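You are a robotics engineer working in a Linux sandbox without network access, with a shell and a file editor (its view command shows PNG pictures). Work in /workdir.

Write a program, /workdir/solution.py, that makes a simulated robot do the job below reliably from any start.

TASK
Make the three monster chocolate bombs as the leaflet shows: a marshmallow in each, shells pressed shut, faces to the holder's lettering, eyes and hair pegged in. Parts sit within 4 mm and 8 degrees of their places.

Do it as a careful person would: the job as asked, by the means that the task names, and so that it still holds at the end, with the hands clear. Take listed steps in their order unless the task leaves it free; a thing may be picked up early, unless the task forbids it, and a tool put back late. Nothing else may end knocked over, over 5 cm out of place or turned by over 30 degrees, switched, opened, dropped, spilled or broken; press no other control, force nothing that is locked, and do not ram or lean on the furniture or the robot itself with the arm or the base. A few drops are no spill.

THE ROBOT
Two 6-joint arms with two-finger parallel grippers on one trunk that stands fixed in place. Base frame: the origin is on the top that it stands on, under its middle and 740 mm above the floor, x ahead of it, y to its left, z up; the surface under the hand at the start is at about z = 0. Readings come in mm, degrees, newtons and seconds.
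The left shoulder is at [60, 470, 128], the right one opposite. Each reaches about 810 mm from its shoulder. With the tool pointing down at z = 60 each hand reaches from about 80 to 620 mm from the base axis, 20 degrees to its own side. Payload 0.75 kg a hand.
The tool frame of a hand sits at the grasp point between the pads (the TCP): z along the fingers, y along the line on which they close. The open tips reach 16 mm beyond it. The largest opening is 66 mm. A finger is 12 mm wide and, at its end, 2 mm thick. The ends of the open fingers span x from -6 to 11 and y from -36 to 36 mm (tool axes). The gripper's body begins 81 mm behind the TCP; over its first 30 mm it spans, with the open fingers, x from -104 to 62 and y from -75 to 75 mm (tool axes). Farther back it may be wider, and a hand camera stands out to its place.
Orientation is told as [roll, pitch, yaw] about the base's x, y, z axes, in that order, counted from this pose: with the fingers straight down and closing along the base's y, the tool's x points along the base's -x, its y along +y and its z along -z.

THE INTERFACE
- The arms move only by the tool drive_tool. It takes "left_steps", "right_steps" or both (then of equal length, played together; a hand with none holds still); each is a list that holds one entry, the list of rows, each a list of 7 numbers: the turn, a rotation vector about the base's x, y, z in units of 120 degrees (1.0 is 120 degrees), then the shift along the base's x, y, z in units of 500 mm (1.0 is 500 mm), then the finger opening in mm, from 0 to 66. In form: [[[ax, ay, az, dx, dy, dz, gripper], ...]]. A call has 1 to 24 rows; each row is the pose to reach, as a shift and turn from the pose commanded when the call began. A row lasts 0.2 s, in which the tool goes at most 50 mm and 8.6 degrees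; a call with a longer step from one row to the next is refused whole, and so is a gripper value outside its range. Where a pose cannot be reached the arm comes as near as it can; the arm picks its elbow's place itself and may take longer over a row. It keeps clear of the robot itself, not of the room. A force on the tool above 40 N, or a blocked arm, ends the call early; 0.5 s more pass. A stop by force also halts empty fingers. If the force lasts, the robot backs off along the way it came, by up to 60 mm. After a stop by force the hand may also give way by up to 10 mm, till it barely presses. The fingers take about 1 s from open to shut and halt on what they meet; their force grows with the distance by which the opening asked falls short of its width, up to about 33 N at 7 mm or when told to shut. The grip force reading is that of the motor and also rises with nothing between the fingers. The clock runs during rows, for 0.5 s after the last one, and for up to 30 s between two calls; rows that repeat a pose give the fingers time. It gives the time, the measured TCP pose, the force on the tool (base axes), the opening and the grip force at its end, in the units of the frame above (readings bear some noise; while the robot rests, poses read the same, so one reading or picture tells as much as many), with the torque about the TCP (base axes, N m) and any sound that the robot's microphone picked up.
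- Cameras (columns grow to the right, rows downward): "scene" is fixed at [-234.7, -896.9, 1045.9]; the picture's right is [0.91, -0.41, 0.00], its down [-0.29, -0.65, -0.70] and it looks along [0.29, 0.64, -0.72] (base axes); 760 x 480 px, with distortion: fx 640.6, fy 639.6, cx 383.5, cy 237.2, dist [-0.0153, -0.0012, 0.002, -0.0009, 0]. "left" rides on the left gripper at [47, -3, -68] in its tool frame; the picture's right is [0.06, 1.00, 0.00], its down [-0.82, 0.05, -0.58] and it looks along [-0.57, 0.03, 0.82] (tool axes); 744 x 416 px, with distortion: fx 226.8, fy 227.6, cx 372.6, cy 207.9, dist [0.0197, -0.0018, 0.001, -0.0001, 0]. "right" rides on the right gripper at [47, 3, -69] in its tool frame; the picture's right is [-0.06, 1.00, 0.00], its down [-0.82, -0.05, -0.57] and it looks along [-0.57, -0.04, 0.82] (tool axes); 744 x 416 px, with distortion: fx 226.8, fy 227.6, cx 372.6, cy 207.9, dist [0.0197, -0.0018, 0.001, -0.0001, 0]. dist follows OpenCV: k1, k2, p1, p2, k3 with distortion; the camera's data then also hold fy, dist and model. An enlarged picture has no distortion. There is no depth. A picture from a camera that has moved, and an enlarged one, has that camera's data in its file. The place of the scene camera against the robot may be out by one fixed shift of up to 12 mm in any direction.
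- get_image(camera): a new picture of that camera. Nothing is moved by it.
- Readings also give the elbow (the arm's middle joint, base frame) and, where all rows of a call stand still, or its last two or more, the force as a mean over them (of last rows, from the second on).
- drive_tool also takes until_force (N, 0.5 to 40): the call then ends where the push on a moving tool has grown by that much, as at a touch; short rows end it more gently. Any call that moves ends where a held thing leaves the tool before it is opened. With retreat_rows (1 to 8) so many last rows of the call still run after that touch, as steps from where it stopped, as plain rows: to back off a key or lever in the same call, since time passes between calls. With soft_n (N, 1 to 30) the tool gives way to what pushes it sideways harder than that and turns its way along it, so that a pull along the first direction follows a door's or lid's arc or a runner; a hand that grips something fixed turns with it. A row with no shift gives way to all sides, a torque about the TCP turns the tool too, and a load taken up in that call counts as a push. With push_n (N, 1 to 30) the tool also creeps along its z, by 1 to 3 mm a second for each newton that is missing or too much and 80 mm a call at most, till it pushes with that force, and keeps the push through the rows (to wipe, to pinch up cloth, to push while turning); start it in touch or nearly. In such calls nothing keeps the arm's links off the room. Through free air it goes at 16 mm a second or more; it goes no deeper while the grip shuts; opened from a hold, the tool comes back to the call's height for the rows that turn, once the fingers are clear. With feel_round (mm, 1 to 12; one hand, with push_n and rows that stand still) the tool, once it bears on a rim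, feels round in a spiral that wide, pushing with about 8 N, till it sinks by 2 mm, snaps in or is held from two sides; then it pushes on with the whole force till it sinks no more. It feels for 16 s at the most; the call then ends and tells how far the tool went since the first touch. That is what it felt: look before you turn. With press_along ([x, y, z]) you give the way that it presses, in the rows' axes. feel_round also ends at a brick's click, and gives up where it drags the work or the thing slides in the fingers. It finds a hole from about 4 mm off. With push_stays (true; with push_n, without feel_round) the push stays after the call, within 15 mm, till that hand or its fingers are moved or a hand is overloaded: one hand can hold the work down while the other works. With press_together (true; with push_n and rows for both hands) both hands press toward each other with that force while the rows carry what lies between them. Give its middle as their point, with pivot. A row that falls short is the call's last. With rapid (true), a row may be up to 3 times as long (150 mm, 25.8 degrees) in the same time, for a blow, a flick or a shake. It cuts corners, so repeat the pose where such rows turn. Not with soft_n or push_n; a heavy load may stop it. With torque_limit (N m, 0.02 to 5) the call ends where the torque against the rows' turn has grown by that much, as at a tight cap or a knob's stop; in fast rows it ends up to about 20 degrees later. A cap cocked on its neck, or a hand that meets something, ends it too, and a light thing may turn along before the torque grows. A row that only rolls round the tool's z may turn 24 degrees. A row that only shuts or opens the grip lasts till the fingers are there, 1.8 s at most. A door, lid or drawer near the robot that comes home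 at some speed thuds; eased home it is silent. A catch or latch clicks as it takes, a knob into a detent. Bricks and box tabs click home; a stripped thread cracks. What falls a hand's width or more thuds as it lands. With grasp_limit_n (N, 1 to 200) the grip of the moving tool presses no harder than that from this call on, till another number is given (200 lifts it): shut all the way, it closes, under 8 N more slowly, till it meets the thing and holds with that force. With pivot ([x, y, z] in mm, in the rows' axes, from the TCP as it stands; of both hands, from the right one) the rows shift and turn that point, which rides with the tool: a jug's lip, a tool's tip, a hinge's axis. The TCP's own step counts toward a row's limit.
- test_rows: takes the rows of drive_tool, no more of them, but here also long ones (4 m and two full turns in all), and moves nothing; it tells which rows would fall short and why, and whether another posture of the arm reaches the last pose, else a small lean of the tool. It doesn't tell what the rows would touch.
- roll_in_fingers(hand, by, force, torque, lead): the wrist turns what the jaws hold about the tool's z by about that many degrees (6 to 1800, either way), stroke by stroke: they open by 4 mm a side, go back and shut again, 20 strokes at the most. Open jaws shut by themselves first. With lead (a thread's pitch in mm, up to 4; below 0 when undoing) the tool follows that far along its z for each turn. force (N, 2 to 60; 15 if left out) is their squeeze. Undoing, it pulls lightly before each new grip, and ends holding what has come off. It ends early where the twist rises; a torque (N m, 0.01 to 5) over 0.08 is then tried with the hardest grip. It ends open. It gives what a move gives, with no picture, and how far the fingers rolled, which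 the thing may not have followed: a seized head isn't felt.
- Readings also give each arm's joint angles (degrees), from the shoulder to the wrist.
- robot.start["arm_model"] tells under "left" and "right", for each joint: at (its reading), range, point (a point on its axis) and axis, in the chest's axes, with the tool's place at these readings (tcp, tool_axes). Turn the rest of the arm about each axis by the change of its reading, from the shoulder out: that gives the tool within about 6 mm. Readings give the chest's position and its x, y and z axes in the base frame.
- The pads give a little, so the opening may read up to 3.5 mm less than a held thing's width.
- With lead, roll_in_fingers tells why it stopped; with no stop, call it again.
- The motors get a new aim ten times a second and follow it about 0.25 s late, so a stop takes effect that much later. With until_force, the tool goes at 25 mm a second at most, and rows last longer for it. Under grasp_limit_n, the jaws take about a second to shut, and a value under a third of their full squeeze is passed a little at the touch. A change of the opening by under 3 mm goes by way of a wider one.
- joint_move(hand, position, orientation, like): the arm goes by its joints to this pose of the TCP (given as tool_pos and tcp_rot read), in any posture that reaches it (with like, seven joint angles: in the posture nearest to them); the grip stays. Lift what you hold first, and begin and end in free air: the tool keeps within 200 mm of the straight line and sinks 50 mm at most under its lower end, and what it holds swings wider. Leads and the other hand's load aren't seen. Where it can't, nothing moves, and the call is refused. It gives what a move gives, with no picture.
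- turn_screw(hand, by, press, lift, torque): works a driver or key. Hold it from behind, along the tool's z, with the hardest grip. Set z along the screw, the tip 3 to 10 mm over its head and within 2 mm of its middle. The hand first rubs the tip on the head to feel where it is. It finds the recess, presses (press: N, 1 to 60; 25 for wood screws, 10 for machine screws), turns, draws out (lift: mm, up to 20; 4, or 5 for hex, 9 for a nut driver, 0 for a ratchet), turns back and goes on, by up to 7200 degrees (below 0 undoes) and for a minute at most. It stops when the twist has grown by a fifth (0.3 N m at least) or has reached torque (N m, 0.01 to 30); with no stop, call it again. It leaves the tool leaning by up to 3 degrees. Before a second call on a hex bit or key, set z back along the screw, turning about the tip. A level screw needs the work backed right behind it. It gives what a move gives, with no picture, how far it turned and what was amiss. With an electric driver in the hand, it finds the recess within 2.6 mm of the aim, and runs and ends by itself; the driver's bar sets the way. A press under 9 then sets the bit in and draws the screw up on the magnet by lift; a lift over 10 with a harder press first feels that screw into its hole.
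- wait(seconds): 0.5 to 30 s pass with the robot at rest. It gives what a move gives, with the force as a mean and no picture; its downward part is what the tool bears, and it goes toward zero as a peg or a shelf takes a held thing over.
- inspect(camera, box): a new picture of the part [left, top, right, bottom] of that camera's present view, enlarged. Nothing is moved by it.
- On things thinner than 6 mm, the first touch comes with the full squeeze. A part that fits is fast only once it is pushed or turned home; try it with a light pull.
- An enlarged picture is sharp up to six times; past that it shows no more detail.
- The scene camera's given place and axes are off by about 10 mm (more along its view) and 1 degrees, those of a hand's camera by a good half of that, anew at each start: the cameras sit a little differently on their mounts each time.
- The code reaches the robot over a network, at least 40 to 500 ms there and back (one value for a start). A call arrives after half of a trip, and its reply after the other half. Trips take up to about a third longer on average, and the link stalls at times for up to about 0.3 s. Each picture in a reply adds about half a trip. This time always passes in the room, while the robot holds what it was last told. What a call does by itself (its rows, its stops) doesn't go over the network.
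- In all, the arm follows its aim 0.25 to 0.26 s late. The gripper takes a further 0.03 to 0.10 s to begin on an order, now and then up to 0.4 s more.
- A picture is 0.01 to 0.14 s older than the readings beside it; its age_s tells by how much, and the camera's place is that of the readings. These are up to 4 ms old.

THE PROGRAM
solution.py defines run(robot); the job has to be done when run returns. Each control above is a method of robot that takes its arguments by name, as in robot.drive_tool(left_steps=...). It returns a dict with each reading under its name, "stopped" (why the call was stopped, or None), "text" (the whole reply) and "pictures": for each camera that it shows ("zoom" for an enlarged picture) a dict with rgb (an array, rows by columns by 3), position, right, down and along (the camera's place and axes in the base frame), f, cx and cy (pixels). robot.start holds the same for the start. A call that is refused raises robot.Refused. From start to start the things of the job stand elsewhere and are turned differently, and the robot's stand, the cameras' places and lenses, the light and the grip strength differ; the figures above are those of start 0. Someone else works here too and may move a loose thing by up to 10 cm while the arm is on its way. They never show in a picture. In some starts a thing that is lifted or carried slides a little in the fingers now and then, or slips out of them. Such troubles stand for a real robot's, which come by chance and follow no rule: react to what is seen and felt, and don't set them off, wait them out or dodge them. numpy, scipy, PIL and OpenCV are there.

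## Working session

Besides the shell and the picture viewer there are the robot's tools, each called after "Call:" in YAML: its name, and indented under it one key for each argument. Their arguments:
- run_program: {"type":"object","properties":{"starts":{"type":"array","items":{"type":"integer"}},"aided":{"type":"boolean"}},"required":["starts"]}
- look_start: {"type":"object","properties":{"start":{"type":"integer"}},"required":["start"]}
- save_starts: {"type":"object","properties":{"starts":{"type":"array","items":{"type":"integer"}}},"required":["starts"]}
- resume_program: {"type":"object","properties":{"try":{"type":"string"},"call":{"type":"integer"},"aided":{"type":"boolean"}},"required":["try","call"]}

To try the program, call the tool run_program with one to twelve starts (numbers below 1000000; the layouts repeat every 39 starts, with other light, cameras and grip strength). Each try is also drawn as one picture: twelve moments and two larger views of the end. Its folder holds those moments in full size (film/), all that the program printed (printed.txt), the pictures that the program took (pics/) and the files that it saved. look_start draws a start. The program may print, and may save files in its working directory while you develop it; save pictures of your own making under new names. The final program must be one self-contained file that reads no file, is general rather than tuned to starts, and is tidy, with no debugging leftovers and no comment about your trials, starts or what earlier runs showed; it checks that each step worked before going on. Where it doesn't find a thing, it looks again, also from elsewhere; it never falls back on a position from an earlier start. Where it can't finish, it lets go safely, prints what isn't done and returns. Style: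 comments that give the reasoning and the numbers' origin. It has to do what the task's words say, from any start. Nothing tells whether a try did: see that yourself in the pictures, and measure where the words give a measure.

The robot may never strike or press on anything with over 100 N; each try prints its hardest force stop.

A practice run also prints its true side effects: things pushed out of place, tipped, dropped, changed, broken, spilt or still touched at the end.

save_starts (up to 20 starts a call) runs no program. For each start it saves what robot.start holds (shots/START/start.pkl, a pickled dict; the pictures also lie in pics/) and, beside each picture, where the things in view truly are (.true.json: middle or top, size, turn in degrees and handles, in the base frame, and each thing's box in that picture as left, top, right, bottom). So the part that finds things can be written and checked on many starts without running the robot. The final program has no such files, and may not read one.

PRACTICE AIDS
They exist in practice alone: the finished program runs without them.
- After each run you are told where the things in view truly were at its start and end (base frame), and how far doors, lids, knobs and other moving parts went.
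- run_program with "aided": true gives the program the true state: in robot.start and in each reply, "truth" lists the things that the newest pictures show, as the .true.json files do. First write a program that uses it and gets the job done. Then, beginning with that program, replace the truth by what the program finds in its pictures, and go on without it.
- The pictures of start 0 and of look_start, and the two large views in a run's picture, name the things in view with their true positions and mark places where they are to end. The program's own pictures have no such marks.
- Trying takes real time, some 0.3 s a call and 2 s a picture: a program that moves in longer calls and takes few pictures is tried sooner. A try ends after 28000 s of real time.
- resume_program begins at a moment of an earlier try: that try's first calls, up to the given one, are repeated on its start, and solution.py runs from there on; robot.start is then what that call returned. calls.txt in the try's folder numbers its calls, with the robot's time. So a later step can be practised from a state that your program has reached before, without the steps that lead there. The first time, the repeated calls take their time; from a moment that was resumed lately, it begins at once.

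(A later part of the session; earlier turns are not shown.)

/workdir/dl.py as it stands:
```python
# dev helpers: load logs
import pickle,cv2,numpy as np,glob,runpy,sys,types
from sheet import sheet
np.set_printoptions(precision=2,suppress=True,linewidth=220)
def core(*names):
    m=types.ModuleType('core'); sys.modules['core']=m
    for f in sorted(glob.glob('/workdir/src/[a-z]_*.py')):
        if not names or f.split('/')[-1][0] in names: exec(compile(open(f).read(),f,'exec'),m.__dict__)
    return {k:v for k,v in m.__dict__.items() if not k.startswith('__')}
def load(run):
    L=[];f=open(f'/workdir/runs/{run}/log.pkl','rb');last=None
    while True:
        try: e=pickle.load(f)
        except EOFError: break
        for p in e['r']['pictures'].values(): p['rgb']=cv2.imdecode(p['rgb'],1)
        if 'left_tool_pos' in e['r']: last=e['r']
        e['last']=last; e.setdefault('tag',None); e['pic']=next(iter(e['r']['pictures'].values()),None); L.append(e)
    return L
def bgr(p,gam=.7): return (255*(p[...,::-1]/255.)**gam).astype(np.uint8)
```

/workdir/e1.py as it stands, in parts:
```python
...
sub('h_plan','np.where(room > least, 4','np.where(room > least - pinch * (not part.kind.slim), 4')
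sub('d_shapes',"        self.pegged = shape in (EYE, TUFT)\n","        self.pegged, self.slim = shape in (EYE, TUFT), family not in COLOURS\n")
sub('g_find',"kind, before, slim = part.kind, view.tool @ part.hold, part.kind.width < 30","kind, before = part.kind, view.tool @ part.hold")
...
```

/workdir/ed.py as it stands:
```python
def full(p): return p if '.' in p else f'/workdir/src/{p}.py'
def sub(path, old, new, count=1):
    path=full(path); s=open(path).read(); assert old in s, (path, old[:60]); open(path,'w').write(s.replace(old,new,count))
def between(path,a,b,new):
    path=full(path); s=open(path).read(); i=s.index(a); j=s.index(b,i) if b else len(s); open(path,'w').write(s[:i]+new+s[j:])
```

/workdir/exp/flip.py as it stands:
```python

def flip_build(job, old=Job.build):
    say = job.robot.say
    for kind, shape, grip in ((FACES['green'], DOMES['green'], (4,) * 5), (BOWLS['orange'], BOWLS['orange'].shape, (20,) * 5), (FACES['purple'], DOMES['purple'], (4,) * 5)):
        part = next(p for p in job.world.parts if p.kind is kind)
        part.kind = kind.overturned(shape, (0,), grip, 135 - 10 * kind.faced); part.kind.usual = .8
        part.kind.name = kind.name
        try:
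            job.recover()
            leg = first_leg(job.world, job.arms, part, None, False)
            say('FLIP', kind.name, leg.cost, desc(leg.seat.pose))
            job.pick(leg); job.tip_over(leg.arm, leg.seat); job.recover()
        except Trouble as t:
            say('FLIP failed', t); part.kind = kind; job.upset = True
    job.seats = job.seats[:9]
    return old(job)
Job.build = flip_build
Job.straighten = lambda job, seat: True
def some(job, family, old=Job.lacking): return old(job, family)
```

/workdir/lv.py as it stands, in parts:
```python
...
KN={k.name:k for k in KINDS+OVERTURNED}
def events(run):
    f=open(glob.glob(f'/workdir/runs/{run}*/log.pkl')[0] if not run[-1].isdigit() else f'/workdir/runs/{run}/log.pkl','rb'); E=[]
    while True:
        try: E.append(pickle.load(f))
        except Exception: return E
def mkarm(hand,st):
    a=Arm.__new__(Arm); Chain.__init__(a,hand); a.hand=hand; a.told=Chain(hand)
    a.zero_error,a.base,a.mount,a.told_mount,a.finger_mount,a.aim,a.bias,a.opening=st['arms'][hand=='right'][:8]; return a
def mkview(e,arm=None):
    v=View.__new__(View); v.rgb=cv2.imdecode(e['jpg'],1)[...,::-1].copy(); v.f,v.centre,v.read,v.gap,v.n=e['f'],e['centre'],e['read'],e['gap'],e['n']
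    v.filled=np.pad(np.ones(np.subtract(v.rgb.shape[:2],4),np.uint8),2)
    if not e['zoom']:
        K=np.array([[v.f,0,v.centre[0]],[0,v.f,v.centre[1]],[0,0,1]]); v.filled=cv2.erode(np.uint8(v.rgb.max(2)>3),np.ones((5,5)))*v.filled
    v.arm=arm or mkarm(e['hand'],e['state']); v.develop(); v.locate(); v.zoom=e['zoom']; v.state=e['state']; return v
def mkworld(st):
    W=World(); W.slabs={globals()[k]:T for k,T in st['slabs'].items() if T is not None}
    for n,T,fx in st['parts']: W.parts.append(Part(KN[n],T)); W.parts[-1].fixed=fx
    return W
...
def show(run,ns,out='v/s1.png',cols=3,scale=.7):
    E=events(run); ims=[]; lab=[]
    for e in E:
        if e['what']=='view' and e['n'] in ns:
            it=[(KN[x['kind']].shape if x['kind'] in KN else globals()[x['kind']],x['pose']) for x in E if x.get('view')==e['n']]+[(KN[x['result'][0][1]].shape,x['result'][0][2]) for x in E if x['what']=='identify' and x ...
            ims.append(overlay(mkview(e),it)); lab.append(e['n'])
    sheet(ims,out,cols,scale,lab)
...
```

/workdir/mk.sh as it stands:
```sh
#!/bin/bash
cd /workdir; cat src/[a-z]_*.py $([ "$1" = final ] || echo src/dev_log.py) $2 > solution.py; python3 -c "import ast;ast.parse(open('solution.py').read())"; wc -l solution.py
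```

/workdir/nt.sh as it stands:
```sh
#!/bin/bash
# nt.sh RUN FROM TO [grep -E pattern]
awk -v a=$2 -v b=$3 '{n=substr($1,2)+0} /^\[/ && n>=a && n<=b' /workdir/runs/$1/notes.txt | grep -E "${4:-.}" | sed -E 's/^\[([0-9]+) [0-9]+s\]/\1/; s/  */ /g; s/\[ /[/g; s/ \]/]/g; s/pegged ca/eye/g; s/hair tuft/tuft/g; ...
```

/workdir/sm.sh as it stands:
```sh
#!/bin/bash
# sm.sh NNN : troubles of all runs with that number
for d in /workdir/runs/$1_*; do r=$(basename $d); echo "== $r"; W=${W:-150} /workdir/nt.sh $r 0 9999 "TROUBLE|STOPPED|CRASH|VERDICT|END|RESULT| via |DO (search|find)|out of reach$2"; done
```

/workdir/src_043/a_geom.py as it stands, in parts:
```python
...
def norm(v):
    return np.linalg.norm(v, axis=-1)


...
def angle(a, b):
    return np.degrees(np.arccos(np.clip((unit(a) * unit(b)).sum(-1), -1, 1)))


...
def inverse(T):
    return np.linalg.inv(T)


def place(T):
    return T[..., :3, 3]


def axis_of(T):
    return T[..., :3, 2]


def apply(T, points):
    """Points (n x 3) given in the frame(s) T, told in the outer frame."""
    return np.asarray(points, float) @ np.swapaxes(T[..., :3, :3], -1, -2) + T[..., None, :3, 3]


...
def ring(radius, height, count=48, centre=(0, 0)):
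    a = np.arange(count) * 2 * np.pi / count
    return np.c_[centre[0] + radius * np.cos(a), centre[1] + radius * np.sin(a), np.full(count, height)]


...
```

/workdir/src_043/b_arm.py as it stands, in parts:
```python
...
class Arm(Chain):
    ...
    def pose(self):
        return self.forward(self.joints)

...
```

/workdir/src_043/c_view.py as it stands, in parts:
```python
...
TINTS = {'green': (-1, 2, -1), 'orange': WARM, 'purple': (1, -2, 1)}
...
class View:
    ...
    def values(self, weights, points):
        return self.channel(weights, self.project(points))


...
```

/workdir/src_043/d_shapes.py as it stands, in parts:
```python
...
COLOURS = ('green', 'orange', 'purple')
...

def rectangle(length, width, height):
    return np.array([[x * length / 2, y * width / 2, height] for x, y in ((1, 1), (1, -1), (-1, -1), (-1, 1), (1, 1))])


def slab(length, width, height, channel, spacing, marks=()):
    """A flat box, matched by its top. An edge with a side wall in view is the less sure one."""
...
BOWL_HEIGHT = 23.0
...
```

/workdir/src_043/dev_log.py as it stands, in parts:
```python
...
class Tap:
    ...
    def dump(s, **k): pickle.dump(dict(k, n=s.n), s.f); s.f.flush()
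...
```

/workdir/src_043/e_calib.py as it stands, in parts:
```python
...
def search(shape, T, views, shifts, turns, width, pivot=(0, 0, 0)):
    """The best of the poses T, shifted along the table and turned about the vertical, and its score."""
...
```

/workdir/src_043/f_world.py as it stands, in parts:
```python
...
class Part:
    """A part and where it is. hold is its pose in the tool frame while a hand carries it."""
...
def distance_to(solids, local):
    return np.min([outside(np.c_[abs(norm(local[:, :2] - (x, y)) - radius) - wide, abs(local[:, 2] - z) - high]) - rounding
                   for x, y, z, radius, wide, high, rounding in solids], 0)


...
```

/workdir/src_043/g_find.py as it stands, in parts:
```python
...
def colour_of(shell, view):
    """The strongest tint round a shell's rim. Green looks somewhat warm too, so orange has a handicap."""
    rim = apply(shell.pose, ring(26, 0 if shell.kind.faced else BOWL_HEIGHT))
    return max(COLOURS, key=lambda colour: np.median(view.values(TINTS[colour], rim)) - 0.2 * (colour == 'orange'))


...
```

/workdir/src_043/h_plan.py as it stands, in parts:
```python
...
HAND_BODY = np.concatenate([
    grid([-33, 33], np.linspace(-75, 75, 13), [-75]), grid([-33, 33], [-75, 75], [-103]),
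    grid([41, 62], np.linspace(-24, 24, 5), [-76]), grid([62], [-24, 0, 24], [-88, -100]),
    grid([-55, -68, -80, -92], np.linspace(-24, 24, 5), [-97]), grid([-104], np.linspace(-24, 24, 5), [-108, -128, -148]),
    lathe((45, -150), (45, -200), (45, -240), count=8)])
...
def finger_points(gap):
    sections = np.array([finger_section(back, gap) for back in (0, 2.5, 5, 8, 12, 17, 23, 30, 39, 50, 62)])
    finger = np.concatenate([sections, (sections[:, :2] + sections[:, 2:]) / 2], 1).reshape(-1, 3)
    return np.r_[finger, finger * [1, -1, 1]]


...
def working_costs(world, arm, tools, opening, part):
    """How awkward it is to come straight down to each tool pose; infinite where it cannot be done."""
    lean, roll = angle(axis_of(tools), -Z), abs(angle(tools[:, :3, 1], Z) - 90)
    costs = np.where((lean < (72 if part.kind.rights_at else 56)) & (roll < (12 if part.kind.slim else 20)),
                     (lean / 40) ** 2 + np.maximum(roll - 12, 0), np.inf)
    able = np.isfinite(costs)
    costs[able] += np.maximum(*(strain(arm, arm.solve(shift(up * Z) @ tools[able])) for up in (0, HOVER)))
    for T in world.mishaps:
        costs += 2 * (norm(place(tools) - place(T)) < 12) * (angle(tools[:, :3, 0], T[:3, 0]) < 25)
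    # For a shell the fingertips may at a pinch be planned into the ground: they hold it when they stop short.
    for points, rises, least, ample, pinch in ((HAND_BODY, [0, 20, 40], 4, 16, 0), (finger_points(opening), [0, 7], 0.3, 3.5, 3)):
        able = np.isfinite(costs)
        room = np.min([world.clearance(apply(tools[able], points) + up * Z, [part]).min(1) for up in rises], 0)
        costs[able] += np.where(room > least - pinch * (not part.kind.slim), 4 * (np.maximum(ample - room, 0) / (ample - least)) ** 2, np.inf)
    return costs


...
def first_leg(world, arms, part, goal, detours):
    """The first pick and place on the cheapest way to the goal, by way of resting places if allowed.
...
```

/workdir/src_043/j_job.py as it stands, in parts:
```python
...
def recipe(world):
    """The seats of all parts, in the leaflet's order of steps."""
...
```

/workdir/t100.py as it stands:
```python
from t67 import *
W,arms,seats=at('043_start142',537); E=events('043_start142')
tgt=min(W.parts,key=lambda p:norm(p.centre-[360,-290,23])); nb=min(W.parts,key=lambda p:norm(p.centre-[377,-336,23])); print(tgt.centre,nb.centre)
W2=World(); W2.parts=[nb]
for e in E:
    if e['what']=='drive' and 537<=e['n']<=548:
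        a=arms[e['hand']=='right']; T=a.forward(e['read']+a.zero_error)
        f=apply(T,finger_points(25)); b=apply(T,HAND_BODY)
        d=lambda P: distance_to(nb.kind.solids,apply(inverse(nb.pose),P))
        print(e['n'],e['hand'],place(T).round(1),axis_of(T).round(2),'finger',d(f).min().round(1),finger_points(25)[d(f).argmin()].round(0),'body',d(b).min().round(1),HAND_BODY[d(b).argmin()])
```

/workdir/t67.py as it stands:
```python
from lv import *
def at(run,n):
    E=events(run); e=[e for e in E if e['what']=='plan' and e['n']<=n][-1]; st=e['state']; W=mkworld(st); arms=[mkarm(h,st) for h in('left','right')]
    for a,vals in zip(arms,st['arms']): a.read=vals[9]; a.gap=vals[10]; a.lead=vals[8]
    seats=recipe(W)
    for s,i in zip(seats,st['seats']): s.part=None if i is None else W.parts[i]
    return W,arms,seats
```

View /workdir/runs/043_start142/film.png

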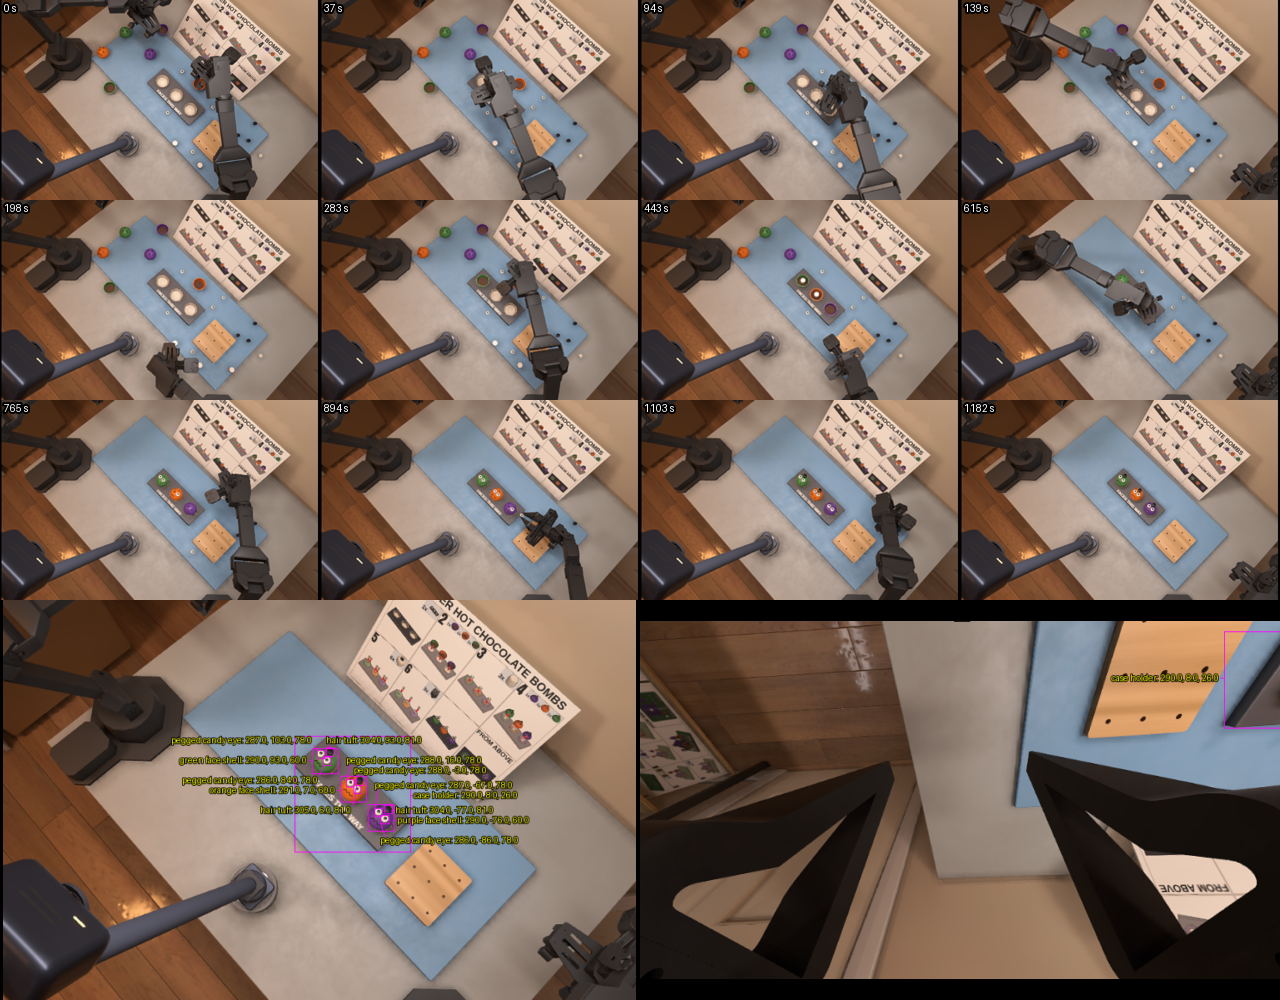

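```bash
cd /workdir; cat > t101.py <<'E'
from t67 import *
import core as C, re
out={}
for d in sorted(glob.glob('runs/043*'))[int(sys.argv[2])::2]:
    run=d[5:]; E=events(run); notes=open(d+'/notes.txt').read()
    for e in E:
        if e['what']!='plan': continue
        m=re.search(r'\[%d \d+s\] PLAN (.*?) \[(.*?)\] tilt.*?cost ([\d.]+) (\w+) lean (\d+) (to goal|via)'%e['n'],notes)
        if not m: continue
        st=e['state']; W=mkworld(st); arms=[mkarm(h,st) for h in('left','right')]
        for a,vals in zip(arms,st['arms']): a.read=vals[9]; a.gap=vals[10]; a.lead=vals[8]
        seats=recipe(W)
        for s,i in zip(seats,st['seats']): s.part=None if i is None else W.parts[i]
        goal=next(s for s in seats if not s.part); p=np.array(m[2].split(),float); part=min(W.parts,key=lambda q:norm(q.centre-p))
        if part.kind is not goal.kind: continue
        leg=first_leg(W,arms,part,goal,m[6]=='via'); out[run,e['n']]=(round(float(leg.cost),1),round(float(angle(axis_of(part.pose@leg.grasp),-Z))),leg.arm.hand,m[1],m[6])
pickle.dump(out,open(sys.argv[1]+sys.argv[2]+'.pkl','wb'))
E
(python3 t101.py old 0 & python3 t101.py old 1; wait)
python3 - <<'E'
from ed import *
sub('h_plan','''    # For a shell the fingertips may at a pinch be planned into the ground: they hold it when they stop short.
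    for points, rises, least, ample, pinch in ((HAND_BODY, [0, 20, 40], 4, 16, 0), (finger_points(opening), [0, 7], 0.3, 3.5, 3)):
''','''    # Leaning fingers may sweep over a neighbour with their upper part as they close.
    closed = finger_points(min(opening, part.kind.width))
    fingers = np.r_[finger_points(opening), closed[closed[:, 2] < 0]]
    # For a shell the fingertips may at a pinch be planned into the ground: they hold it when they stop short.
    for points, rises, least, ample, pinch in ((HAND_BODY, [0, 20, 40], 4, 16, 0), (fingers, [0, 7], 0.3, 3.5, 3)):
''')
sub('d_shapes','''def rectangle(length, width, height):
    return np.array([[x * length / 2, y * width / 2, height] for x, y in ((1, 1), (1, -1), (-1, -1), (-1, 1), (1, 1))])


''','')
E
(python3 t101.py new 0 & python3 t101.py new 1; wait)
python3 - <<'E'
import pickle
L=lambda n:{**pickle.load(open(n+'0.pkl','rb')),**pickle.load(open(n+'1.pkl','rb'))}
a,b=L('old'),L('new'); print(len(a))
for k in a:
    if a[k]!=b[k]: print(k,a[k],b[k])
E
```

```text
204
('043_start142', 495) (14.5, 45, 'right', 'eye', 'via') (14.9, 45, 'right', 'eye', 'via')
('043_start142', 512) (5.3, 37, 'right', 'eye', 'to goal') (5.6, 37, 'right', 'eye', 'to goal')
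('043_start142', 537) (13.1, 52, 'right', 'hair tuft', 'via') (13.2, 52, 'right', 'hair tuft', 'via')
```

```bash
cd /workdir; sed -i 's/finger_points(25)/finger_points(G)/g; s/^W2=World.*/G=13.3/' t100.py; python3 t100.py | sed -n 4p; python3 - <<'E'
from t67 import *
W,arms,seats=at('043_start142',537)
tgt=min(W.parts,key=lambda p:norm(p.centre-[360,-290,23])); nb=min(W.parts,key=lambda p:norm(p.centre-[377,-336,23]))
goal=next(s for s in seats if not s.part); leg=first_leg(W,arms,tgt,goal,True); T=tgt.pose@leg.grasp
d=lambda P: distance_to(nb.kind.solids,apply(inverse(nb.pose),P))
print(place(T),axis_of(T),[d(apply(T,finger_points(g))).min() for g in (25,19,15)])
E
grep -h "no longer where" runs/0{38,39,40,43}*/notes.txt | cut -d']' -f2 | sort | uniq -c
```

```text
541 right [ 363.7 -302.3   33.7] [-0.16  0.78 -0.61] finger 1.5 [-16.  11. -23.] body 41.7 [-33.   0. -75.]
[ 361.62 -298.35   36.22] [-0.17  0.77 -0.61] [np.float64(7.968617503415574), np.float64(6.168973644452698), np.float64(5.234155288139488)]
      2  TROUBLE the eye is no longer where it was
      4  TROUBLE the green bottom shell is no longer where it was
      2  TROUBLE the green face shell is no longer where it was
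      3  TROUBLE the hair tuft is no longer where it was
      1  TROUBLE the marshmallow is no longer where it was
```

```bash
cd /workdir; ./mk.sh dev exp/flip.py; rm -rf runs/03[2-4]*/pics runs/03[2-4]*/film; df -h . | tail -1
```

```text
2381 solution.py
/dev/vda        252G  7.4G   74G  10% /
```

Call:
run_program:
  starts: [143,144,145,146]
  aided: true

```text
start 143: the program ran to its end; ended at 1237 s after 701 calls; force stops 0; side effects: none; picture: runs/044_start143/film.png
truly, at the start (base frame, mm): case holder middle [290.0, 8.0, 26.0], turned -90.0 degrees; green bottom shell middle [364.0, 389.0, 24.0], turned 81.0 degrees; large marshmallow middle [393.0, 3.0, 22.0], turned -22.0 degrees; pegged candy eye middle [123.0, 79.0, 9.0], turned -90.0 degrees; pegged candy eye middle [369.0, -314.0, 21.0], turned -139.0 degrees; hair tuft middle [434.0, 28.0, 24.0], turned 159.0 degrees; orange bottom shell middle [105.0, 228.0, 12.0], turned -137.0 degrees; large marshmallow middle [204.0, -377.0, 22.0], turned 176.0 degrees; pegged candy eye middle [430.0, -33.0, 21.0], turned -156.0 degrees; pegged candy eye middle [427.0, -102.0, 21.0], turned 114.0 degrees; hair tuft middle [224.0, -156.0, 19.0], turned -1.0 degrees; purple bottom shell middle [364.0, 238.0, 24.0], turned 4.0 degrees; large marshmallow middle [445.0, -328.0, 22.0], turned 42.0 degrees; pegged candy eye middle [288.0, -147.0, 21.0], turned 165.0 degrees; pegged candy eye middle [412.0, -147.0, 21.0], turned -151.0 degrees; hair tuft middle [109.0, -199.0, 12.0], turned 80.0 degrees
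truly, at the end (base frame, mm): case holder middle [290.0, 8.0, 26.0], turned -90.0 degrees; green bottom shell middle [290.0, 94.0, 38.0], turned 80.0 degrees; large marshmallow middle [290.0, 94.0, 45.0], turned -18.0 degrees; pegged candy eye middle [123.0, 79.0, 9.0], turned -90.0 degrees; pegged candy eye middle [369.0, -314.0, 21.0], turned -139.0 degrees; hair tuft middle [434.0, 28.0, 24.0], turned 159.0 degrees; orange bottom shell middle [291.0, 7.0, 38.0], turned -148.0 degrees; large marshmallow middle [291.0, -78.0, 45.0], turned 175.0 degrees; pegged candy eye middle [430.0, -33.0, 21.0], turned -156.0 degrees; pegged candy eye middle [427.0, -102.0, 21.0], turned 114.0 degrees; hair tuft middle [224.0, -156.0, 19.0], turned -1.0 degrees; purple bottom shell middle [291.0, -79.0, 38.0], turned -125.0 degrees; pegged candy eye middle [288.0, -147.0, 21.0], turned 165.0 degrees; pegged candy eye middle [412.0, -147.0, 21.0], turned -151.0 degrees; hair tuft middle [109.0, -199.0, 12.0], turned 80.0 degrees; green face shell middle [290.0, 94.0, 60.0], turned -89.0 degrees
Not done: one purple face shell is not in place
VERDICT off (178.3, 'eye') tilt 180 yaws [-5, 3, -86] unseen 0 troubles 1

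start 144: the program ran to its end; ended at 1155 s after 554 calls; force stops 0; side effects: none; picture: runs/044_start144/film.png
truly, at the start (base frame, mm): case holder middle [290.0, 8.0, 26.0], turned -90.0 degrees; green bottom shell middle [392.0, 50.0, 24.0], turned 122.0 degrees; large marshmallow middle [293.0, -346.0, 22.0], turned -103.0 degrees; pegged candy eye middle [126.0, 8.0, 9.0], turned 81.0 degrees; pegged candy eye middle [217.0, -118.0, 21.0], turned -150.0 degrees; hair tuft middle [432.0, -185.0, 24.0], turned 95.0 degrees; orange bottom shell middle [328.0, 280.0, 24.0], turned -100.0 degrees; large marshmallow middle [180.0, -43.0, 22.0], turned 88.0 degrees; pegged candy eye middle [124.0, -157.0, 9.0], turned -16.0 degrees; pegged candy eye middle [340.0, -448.0, 7.0], turned -150.0 degrees; hair tuft middle [148.0, -225.0, 24.0], turned -132.0 degrees; purple bottom shell middle [149.0, 182.0, 24.0], turned -91.0 degrees; large marshmallow middle [433.0, -362.0, 22.0], turned -161.0 degrees; pegged candy eye middle [155.0, -105.0, 21.0], turned 130.0 degrees; pegged candy eye middle [450.0, -256.0, 21.0], turned 169.0 degrees; hair tuft middle [379.0, -33.0, 24.0], turned -87.0 degrees
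truly, at the end (base frame, mm): case holder middle [290.0, 8.0, 26.0], turned -90.0 degrees; green bottom shell middle [291.0, 94.0, 38.0], turned 120.0 degrees; pegged candy eye middle [126.0, 8.0, 9.0], turned 81.0 degrees; pegged candy eye middle [217.0, -118.0, 21.0], turned -150.0 degrees; hair tuft middle [432.0, -185.0, 24.0], turned 95.0 degrees; orange bottom shell middle [290.0, 9.0, 38.0], turned -144.0 degrees; pegged candy eye middle [124.0, -157.0, 9.0], turned -16.0 degrees; pegged candy eye middle [340.0, -448.0, 7.0], turned -150.0 degrees; hair tuft middle [148.0, -225.0, 24.0], turned -132.0 degrees; purple bottom shell middle [292.0, -77.0, 38.0], turned -5.0 degrees; large marshmallow middle [291.0, -79.0, 45.0], turned -168.0 degrees; pegged candy eye middle [155.0, -105.0, 21.0], turned 130.0 degrees; pegged candy eye middle [450.0, -256.0, 21.0], turned 169.0 degrees; hair tuft middle [432.0, -32.0, 20.0], turned -89.0 degrees; green face shell middle [291.0, 94.0, 60.0], turned -94.0 degrees; orange face shell middle [290.0, 9.0, 60.0], turned -93.0 degrees
All three bombs are made.
VERDICT off (198.0, 'eye') tilt 90 yaws [-4, 11, 11] unseen 0 troubles 3

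start 145: the program ran to its end; ended at 971 s after 536 calls; force stops 0; side effects: none; picture: runs/044_start145/film.png
truly, at the start (base frame, mm): case holder middle [340.0, 8.0, 26.0], turned -90.0 degrees; green bottom shell middle [171.0, 225.0, 17.0], turned 93.0 degrees; large marshmallow middle [238.0, -338.0, 22.0], turned 158.0 degrees; pegged candy eye middle [192.0, -77.0, 21.0], turned 151.0 degrees; pegged candy eye middle [447.0, -4.0, 21.0], turned -95.0 degrees; hair tuft middle [172.0, -197.0, 12.0], turned -3.0 degrees; orange bottom shell middle [236.0, 107.0, 24.0], turned -112.0 degrees; large marshmallow middle [234.0, -101.0, 22.0], turned 169.0 degrees; pegged candy eye middle [491.0, -114.0, 21.0], turned -27.0 degrees; pegged candy eye middle [225.0, -142.0, 21.0], turned 14.0 degrees; hair tuft middle [414.0, -43.0, 24.0], turned -27.0 degrees; purple bottom shell middle [350.0, 317.0, 24.0], turned 52.0 degrees; large marshmallow middle [405.0, -307.0, 22.0], turned 85.0 degrees; pegged candy eye middle [540.0, -229.0, 9.0], turned -97.0 degrees; pegged candy eye middle [459.0, -274.0, 21.0], turned 105.0 degrees; hair tuft middle [421.0, -197.0, 24.0], turned -43.0 degrees
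truly, at the end (base frame, mm): case holder middle [340.0, 8.0, 26.0], turned -90.0 degrees; green bottom shell middle [340.0, 94.0, 38.0], turned 92.0 degrees; pegged candy eye middle [192.0, -77.0, 21.0], turned 151.0 degrees; pegged candy eye middle [447.0, -4.0, 21.0], turned -95.0 degrees; hair tuft middle [172.0, -197.0, 12.0], turned -3.0 degrees; orange bottom shell middle [341.0, 9.0, 38.0], turned 103.0 degrees; pegged candy eye middle [491.0, -114.0, 21.0], turned -27.0 degrees; pegged candy eye middle [225.0, -142.0, 21.0], turned 14.0 degrees; hair tuft middle [414.0, -43.0, 24.0], turned -27.0 degrees; purple bottom shell middle [340.0, -79.0, 38.0], turned 4.0 degrees; large marshmallow middle [339.0, -78.0, 45.0], turned 80.0 degrees; pegged candy eye middle [540.0, -229.0, 9.0], turned -97.0 degrees; pegged candy eye middle [459.0, -274.0, 21.0], turned 105.0 degrees; hair tuft middle [421.0, -197.0, 24.0], turned -43.0 degrees; green face shell middle [340.0, 94.0, 60.0], turned -91.0 degrees; orange face shell middle [341.0, 9.0, 60.0], turned -92.0 degrees
All three bombs are made.
VERDICT off (171.0, 'marsh') tilt 0 yaws [-65, -65, -19] unseen 0 troubles 0

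start 146: the program ran to its end; ended at 1052 s after 479 calls; force stops 0; side effects: none; picture: runs/044_start146/film.png
truly, at the start (base frame, mm): case holder middle [302.0, -69.0, 26.0], turned -6.0 degrees; green bottom shell middle [322.0, 304.0, 24.0], turned 173.0 degrees; large marshmallow middle [417.0, 29.0, 22.0], turned 27.0 degrees; pegged candy eye middle [462.0, -298.0, 21.0], turned -142.0 degrees; pegged candy eye middle [286.0, 40.0, 21.0], turned -14.0 degrees; hair tuft middle [148.0, -158.0, 24.0], turned -13.0 degrees; orange bottom shell middle [410.0, 179.0, 24.0], turned 165.0 degrees; large marshmallow middle [197.0, -160.0, 22.0], turned -156.0 degrees; pegged candy eye middle [154.0, -347.0, 21.0], turned 42.0 degrees; pegged candy eye middle [151.0, 18.0, 21.0], turned 98.0 degrees; hair tuft middle [364.0, -381.0, 24.0], turned 11.0 degrees; purple bottom shell middle [109.0, -46.0, 12.0], turned -13.0 degrees; large marshmallow middle [451.0, -338.0, 22.0], turned 25.0 degrees; pegged candy eye middle [397.0, -453.0, 7.0], turned 171.0 degrees; pegged candy eye middle [394.0, -281.0, 21.0], turned 138.0 degrees; hair tuft middle [160.0, -281.0, 24.0], turned 34.0 degrees
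truly, at the end (base frame, mm): case holder middle [302.0, -69.0, 26.0], turned -6.0 degrees; green bottom shell middle [216.0, -60.0, 38.0], turned 123.0 degrees; pegged candy eye middle [462.0, -298.0, 21.0], turned -142.0 degrees; pegged candy eye middle [286.0, 40.0, 21.0], turned -14.0 degrees; hair tuft middle [148.0, -158.0, 24.0], turned -13.0 degrees; orange bottom shell middle [301.0, -68.0, 38.0], turned 152.0 degrees; large marshmallow middle [300.0, -68.0, 45.0], turned -164.0 degrees; pegged candy eye middle [154.0, -347.0, 21.0], turned 42.0 degrees; pegged candy eye middle [151.0, 18.0, 21.0], turned 98.0 degrees; hair tuft middle [364.0, -381.0, 24.0], turned 11.0 degrees; purple bottom shell middle [386.0, -79.0, 38.0], turned -17.0 degrees; large marshmallow middle [385.0, -78.0, 45.0], turned 26.0 degrees; pegged candy eye middle [397.0, -453.0, 7.0], turned 171.0 degrees; pegged candy eye middle [394.0, -281.0, 21.0], turned 138.0 degrees; hair tuft middle [160.0, -281.0, 24.0], turned 34.0 degrees; green face shell middle [216.0, -60.0, 60.0], turned -4.0 degrees
All three bombs are made.
VERDICT off (263.6, 'tuft') tilt 0 yaws [-87, 76, 76] unseen 0 troubles 0
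```

```bash
cd /workdir; ./mk.sh; W=170 ./sm.sh 044 "|FLIP|-> [gop][BF]\^" | grep -v "END\|VERDICT"; W=200 ./nt.sh 044_start143 140 701 "FLIP|TROUBLE|PLAN p|id p|-> p|DO|spots.*p\[" | head -70
```

```text
2362 solution.py
== 044_start143
135 FLIP gF 9.931906386190372 [164.6 149.4 39.5] tilt 110.0@45 yaw -135
163 FLIP oB 15.331474413574398 [423.2 320.3 47.3] tilt 120.0@90 yaw -90
190 FLIP pF 12.545170662779144 [396.6 69.9 39.5] tilt 110.0@90 yaw -90
235 PLAN oB [420 351 25] tilt 179 cost 8.4 left lean 44 via [423.4 366.4 33.5] tilt 75.0@-90 yaw -90 9.9s
273 TROUBLE the pB is no longer where it was
357 PLAN gF [189 176 28] tilt 179 cost 9.4 left lean 52 via [423.4 364.7 35.1] tilt 57.0@-90 yaw -90 13.8s
431 DO find_slab
437 DO search_seats
444 DO search_all
481 DO find_slab
487 DO search_seats
494 DO search_all
531 DO find_slab
537 DO search_seats
544 DO search_all
581 DO find_slab
587 DO search_seats
594 DO search_all
631 DO find_slab
637 DO search_seats
644 DO search_all
681 DO find_slab
687 DO find_slab
693 DO find_slab
700 RESULT Not done: one pF is not in place
== 044_start144
131 FLIP gF 11.230530619901469 [420.4 353.3 39.5] tilt 110.0@90 yaw -90
158 FLIP oB 16.729814687822717 [378 270.6 47.3] tilt 120.0@-135 yaw 45
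175 FLIP pF 10.990603533373953 [321.3 202.7 39.5] tilt 110.0@90 yaw -90
230 STOPPED stopped in row 8 (left hand): the held thing left the tool; the commanded pose is now the measured one
230 TROUBLE stopped in row 8 (left hand): the held thing left the tool; the commanded pose is now the measured one
330 PLAN gF [420 387 29] tilt 180 cost 9.4 left lean 52 via [420.4 373.3 35.1] tilt 57.0@-90 yaw -90 11.8s
386 STOPPED stopped in row 15 (left hand): the held thing left the tool; the commanded pose is now the measured one
386 TROUBLE stopped in row 15 (left hand): the held thing left the tool; the commanded pose is now the measured one
401 PLAN oF [361 -55 29] tilt 179 cost 9.7 left lean 53 via [420.4 373.3 35.1] tilt 57.0@-90 yaw -90 13.4s
428 TROUBLE the mm has moved in its shell
496 PLAN pF [331 243 29] tilt 180 cost 9.4 left lean 52 via [420.4 373.3 35.1] tilt 57.0@-90 yaw -90 13.3s
546 DO find_slab
553 RESULT All threeBmbs are made.
== 044_start145
131 FLIP gF 11.442923688398604 [428.8 348 39.5] tilt 110.0@90 yaw -90
159 FLIP oB 12.534393997566664 [238.9 133.4 47.3] tilt 120.0@180 yaw -0
186 FLIP pF 12.410481320840702 [479.1 -330.9 39.5] tilt 110.0@-90 yaw 90
232 PLAN oB [205 128 23] tilt 178 cost 8.4 left lean 43 via [217.8 133.4 33.5] tilt 75.0@0 yaw 0 10.3s
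340 DO find_slab
347 DO search_seats
362 DO search_all
399 PLAN gF [427 418 20] tilt 133 cost 5.4 left lean 43 via [428.8 351 31.1] tilt 42.0@90 yaw 90 5.9s
478 PLAN pF [472 -350 31] tilt 133 cost 5.4 right lean 43 via [429.1 -349 31.1] tilt 42.0@90 yaw 90 6.0s
527 DO find_slab
535 RESULT All threeBmbs are made.
== 044_start146
133 FLIP gF 11.37268637390154 [429.6 343.1 39.5] tilt 110.0@90 yaw -90
161 FLIP oB 16.99986447720583 [296.6 172.4 47.3] tilt 120.0@45 yaw -135
188 FLIP pF 11.809348947414527 [188.8 105.1 39.5] tilt 110.0@180 yaw -0
231 PLAN oB [318 194 23] tilt 179 cost 8.9 left lean 46 via [292.6 179.4 33.5] tilt 75.0@0 yaw 0 11.0s
339 PLAN gF [434 388 30] tilt 179 cost 9.4 left lean 52 via [429.6 363.1 35.1] tilt 57.0@-90 yaw -90 10.7s
414 PLAN pF [147 110 28] tilt 179 cost 9.9 left lean 52 via [169.2 180.1 35.1] tilt 57.0@0 yaw 0 10.9s
469 DO find_slab
478 RESULT All threeBmbs are made.
163 FLIP oB 15.331474413574398 [423.2 320.3 47.3] tilt 120.0@90 yaw -90
190 FLIP pF 12.545170662779144 [396.6 69.9 39.5] tilt 110.0@90 yaw -90
209 id p [397 44 21] 1 pF/35:0.18 pF^/135:0.11 pF^/166:0.05
211 id p [397 44 21] 2 pF/44:0.03 pF^/143:0.10 pF^/171:0.06
219 id p [408 94 21] 1 pF^/141:0.86 pF/13:0.15
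270 PLAN pB [361 236 24] tilt 0 cost 0.3 left lean 15 to goal [285.5 -78.5 26.3] tilt 0.0@0 yaw 180 0.3s
273 TROUBLE the pB is no longer where it was
276 id p [361 236 21] 1 pF/21:0.00 pF^/149:0.04 pB/4:0.04
278 id p [361 236 21] 2 pF/12:0.00 pB/0:0.00 pB/20:0.00
286 id p [410 291 21] 1 pB/0:0.81 pB/0:0.81 pB/0:0.81
286 -> pB [408.3 290.8 24.2] tilt 0.1@103 yaw -89
288 id p [406 84 21] 1 pF^/141:0.82 pF/7:0.24
288 PLAN pB [408 291 24] tilt 0 cost 0.3 left lean 15 to goal [285.5 -78.5 26.3] tilt 0.0@0 yaw 180 0.3s
431 DO find_slab
437 DO search_seats
439 id p [286 -80 54] 1 pF^/176:0.54 pF^/133:0.50 pF/33:0.25
442 id p [286 -80 54] 2 pF^/180:0.54 pF/32:0.19 pF^/154:0.13
444 id p [286 -80 54] 3 pF^/179:0.54 pF/45:0.23 pF^/150:0.24
444 DO search_all
481 id p [412 94 21] 1 pF^/141:0.81 pF/23:0.19
481 DO find_slab
487 DO search_seats
489 id p [286 -80 54] 1 pF^/176:0.54 pF^/134:0.52 pF/33:0.26
492 id p [286 -80 54] 2 pF^/180:0.54 pF/33:0.18 pF^/163:0.19
494 id p [286 -80 54] 3 pF^/180:0.55 pF^/139:0.30 pF/12:0.23
494 DO search_all
531 id p [410 92 21] 1 pF^/141:0.83 pF/44:0.15
531 DO find_slab
537 DO search_seats
539 id p [286 -80 54] 1 pF^/176:0.56 pF^/134:0.54 pF/34:0.23
542 id p [286 -80 54] 2 pF^/180:0.54 pF/32:0.20 pF^/150:0.19
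544 id p [286 -80 54] 3 pF^/180:0.55 pF/13:0.24 pF^/158:0.30
544 DO search_all
581 id p [412 90 21] 1 pF^/141:0.82 pF/29:0.19
581 DO find_slab
587 DO search_seats
589 id p [286 -80 54] 1 pF^/176:0.56 pF^/133:0.50 pF/33:0.24
592 id p [286 -80 54] 2 pF^/180:0.54 pF/11:0.21 pF^/163:0.19
594 id p [286 -80 54] 3 pF^/179:0.54 pF^/138:0.31 pF/13:0.23
594 DO search_all
631 id p [412 94 21] 1 pF^/141:0.82 pF/50:0.13
631 DO find_slab
637 DO search_seats
639 id p [286 -80 54] 1 pF^/176:0.56 pF^/134:0.50 pF/33:0.24
642 id p [286 -80 54] 2 pF^/180:0.54 pF/33:0.19 pF^/151:0.19
644 id p [286 -80 54] 3 pF^/179:0.54 pF/46:0.22 pF^/150:0.24
644 DO search_all
681 id p [410 92 21] 1 pF^/141:0.81 pF/30:0.19
681 DO find_slab
687 DO straighten
687 DO straighten
687 DO find_slab
693 DO straighten
693 DO straighten
693 DO find_slab
699 DO straighten
699 DO straighten
```

View /workdir/runs/044_start143/film.png

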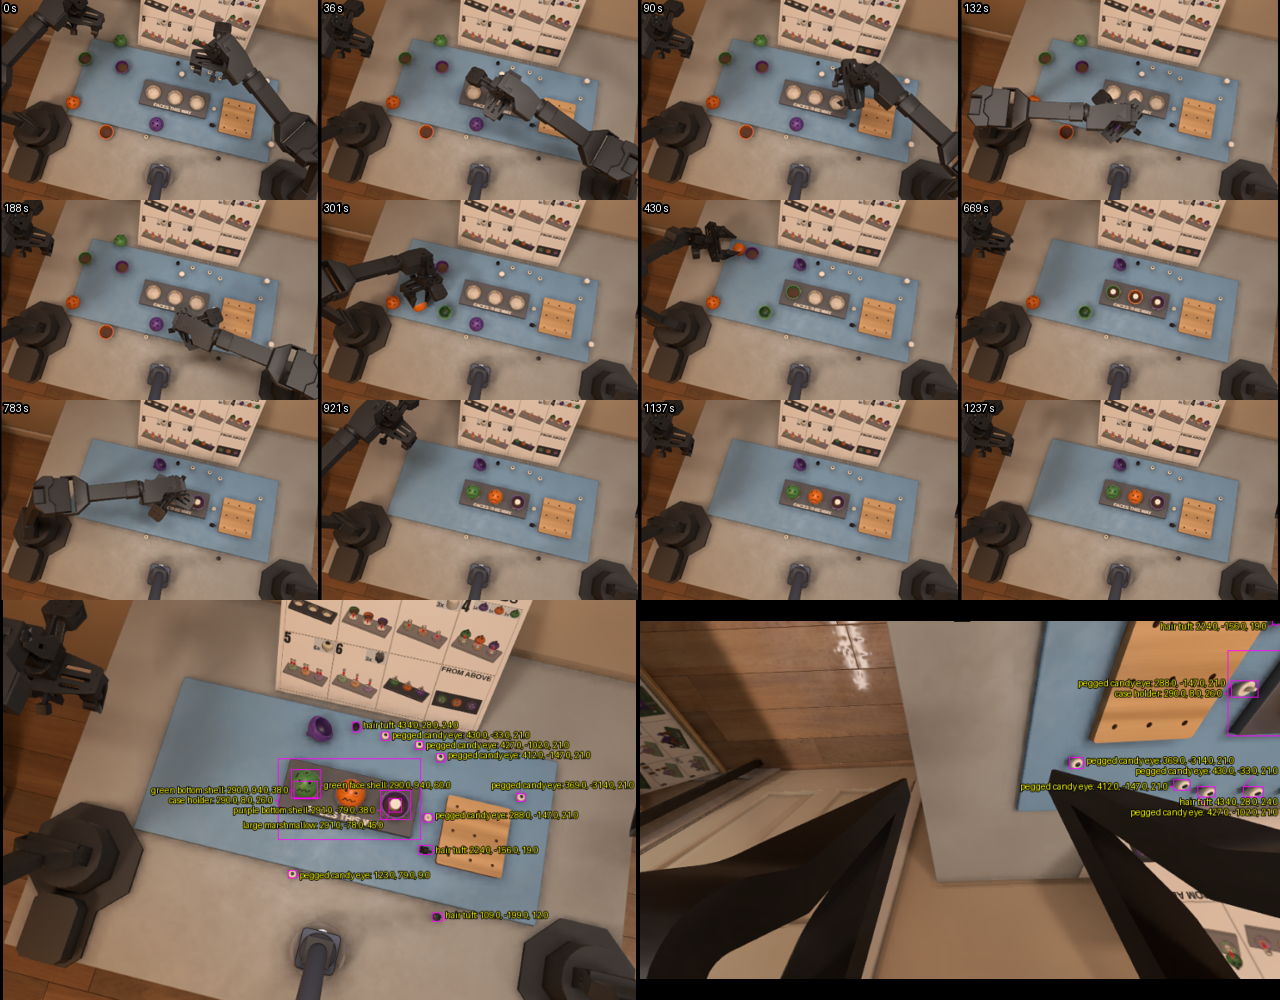

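```bash
cd /workdir; python3 - <<'E'
from ed import *
sub('g_find',"ring(26, 0 if shell.kind.faced else BOWL_HEIGHT)","ring(26, 0 if shell.kind.stands_for.faced else BOWL_HEIGHT)")
E
cat > t98.py <<'E'
from lv import *
rows=[]
for d in sorted(x[5:-8] for x in glob.glob('runs/04[34]*/log.pkl')+glob.glob('runs/03[5-7]*/log.pkl')):
    E=events(d); V={e['n']:e for e in E if e['what']=='view'}
    for e in E:
        if e['what']=='identify' and e['family'] in COLOURS and e['result'] and e['result'][0][0]>-.3:
            s,n,T=e['result'][0]; k=KN[n]; v=mkview(V[e['views'][-1]])
            pts=apply(T,ring(26,BOWL_HEIGHT*(not k.stands_for.faced)))
            h=[float(np.median(v.values(TINTS[c],pts)))-.2*(c=='orange') for c in COLOURS]; i=COLOURS.index(k.family)
            rows.append((round(h[i]-max(h[:i]+h[i+1:]),2),round(s,2),d,e['n'],n,np.round(h,2),colour_of(Part(k,T),v)))
rows.sort(key=lambda r:r[0]); print(len(rows))
for r in rows[:8]: print(*r)
print(); [print(*r) for r in [r for r in rows if 'upside' in r[4]][:8]]
E
python3 t98.py; ./mk.sh dev exp/flip.py
```

```text
131
-1.33 -0.27 044_start145 355 green face shell, upside down, [ 0.25  1.58 -0.25] orange
0.48 0.14 043_start139 138 green face shell [ 0.77  0.29 -0.77] green
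0.55 0.0 043_start138 85 green bottom shell [ 0.64  0.08 -0.64] green
0.55 0.03 044_start143 375 green face shell [ 0.77  0.22 -0.77] green
0.56 -0.1 044_start145 159 green face shell, upside down, [ 0.87  0.31 -0.87] green
0.59 0.01 044_start143 92 green bottom shell [ 0.72  0.13 -0.72] green
0.6 -0.01 044_start144 347 green face shell [ 0.75  0.15 -0.75] green
0.61 0.02 044_start143 251 orange bottom shell [-0.23  0.84  0.23] orange

-1.33 -0.27 044_start145 355 green face shell, upside down, [ 0.25  1.58 -0.25] orange
0.56 -0.1 044_start145 159 green face shell, upside down, [ 0.87  0.31 -0.87] green
0.64 -0.11 044_start145 157 green face shell, upside down, [ 1.05  0.4  -1.05] green
0.68 -0.04 044_start145 399 green face shell, upside down, [ 1.07  0.39 -1.07] green
0.75 0.07 044_start144 158 green face shell, upside down, [ 0.98  0.23 -0.98] green
0.76 0.09 044_start143 163 green face shell, upside down, [ 0.83  0.07 -0.83] green
0.8 0.08 044_start146 161 green face shell, upside down, [ 1.02  0.21 -1.02] green
1.05 0.05 044_start146 188 orange bottom shell, upside down, [-0.16  1.2   0.16] orange
2381 solution.py
```

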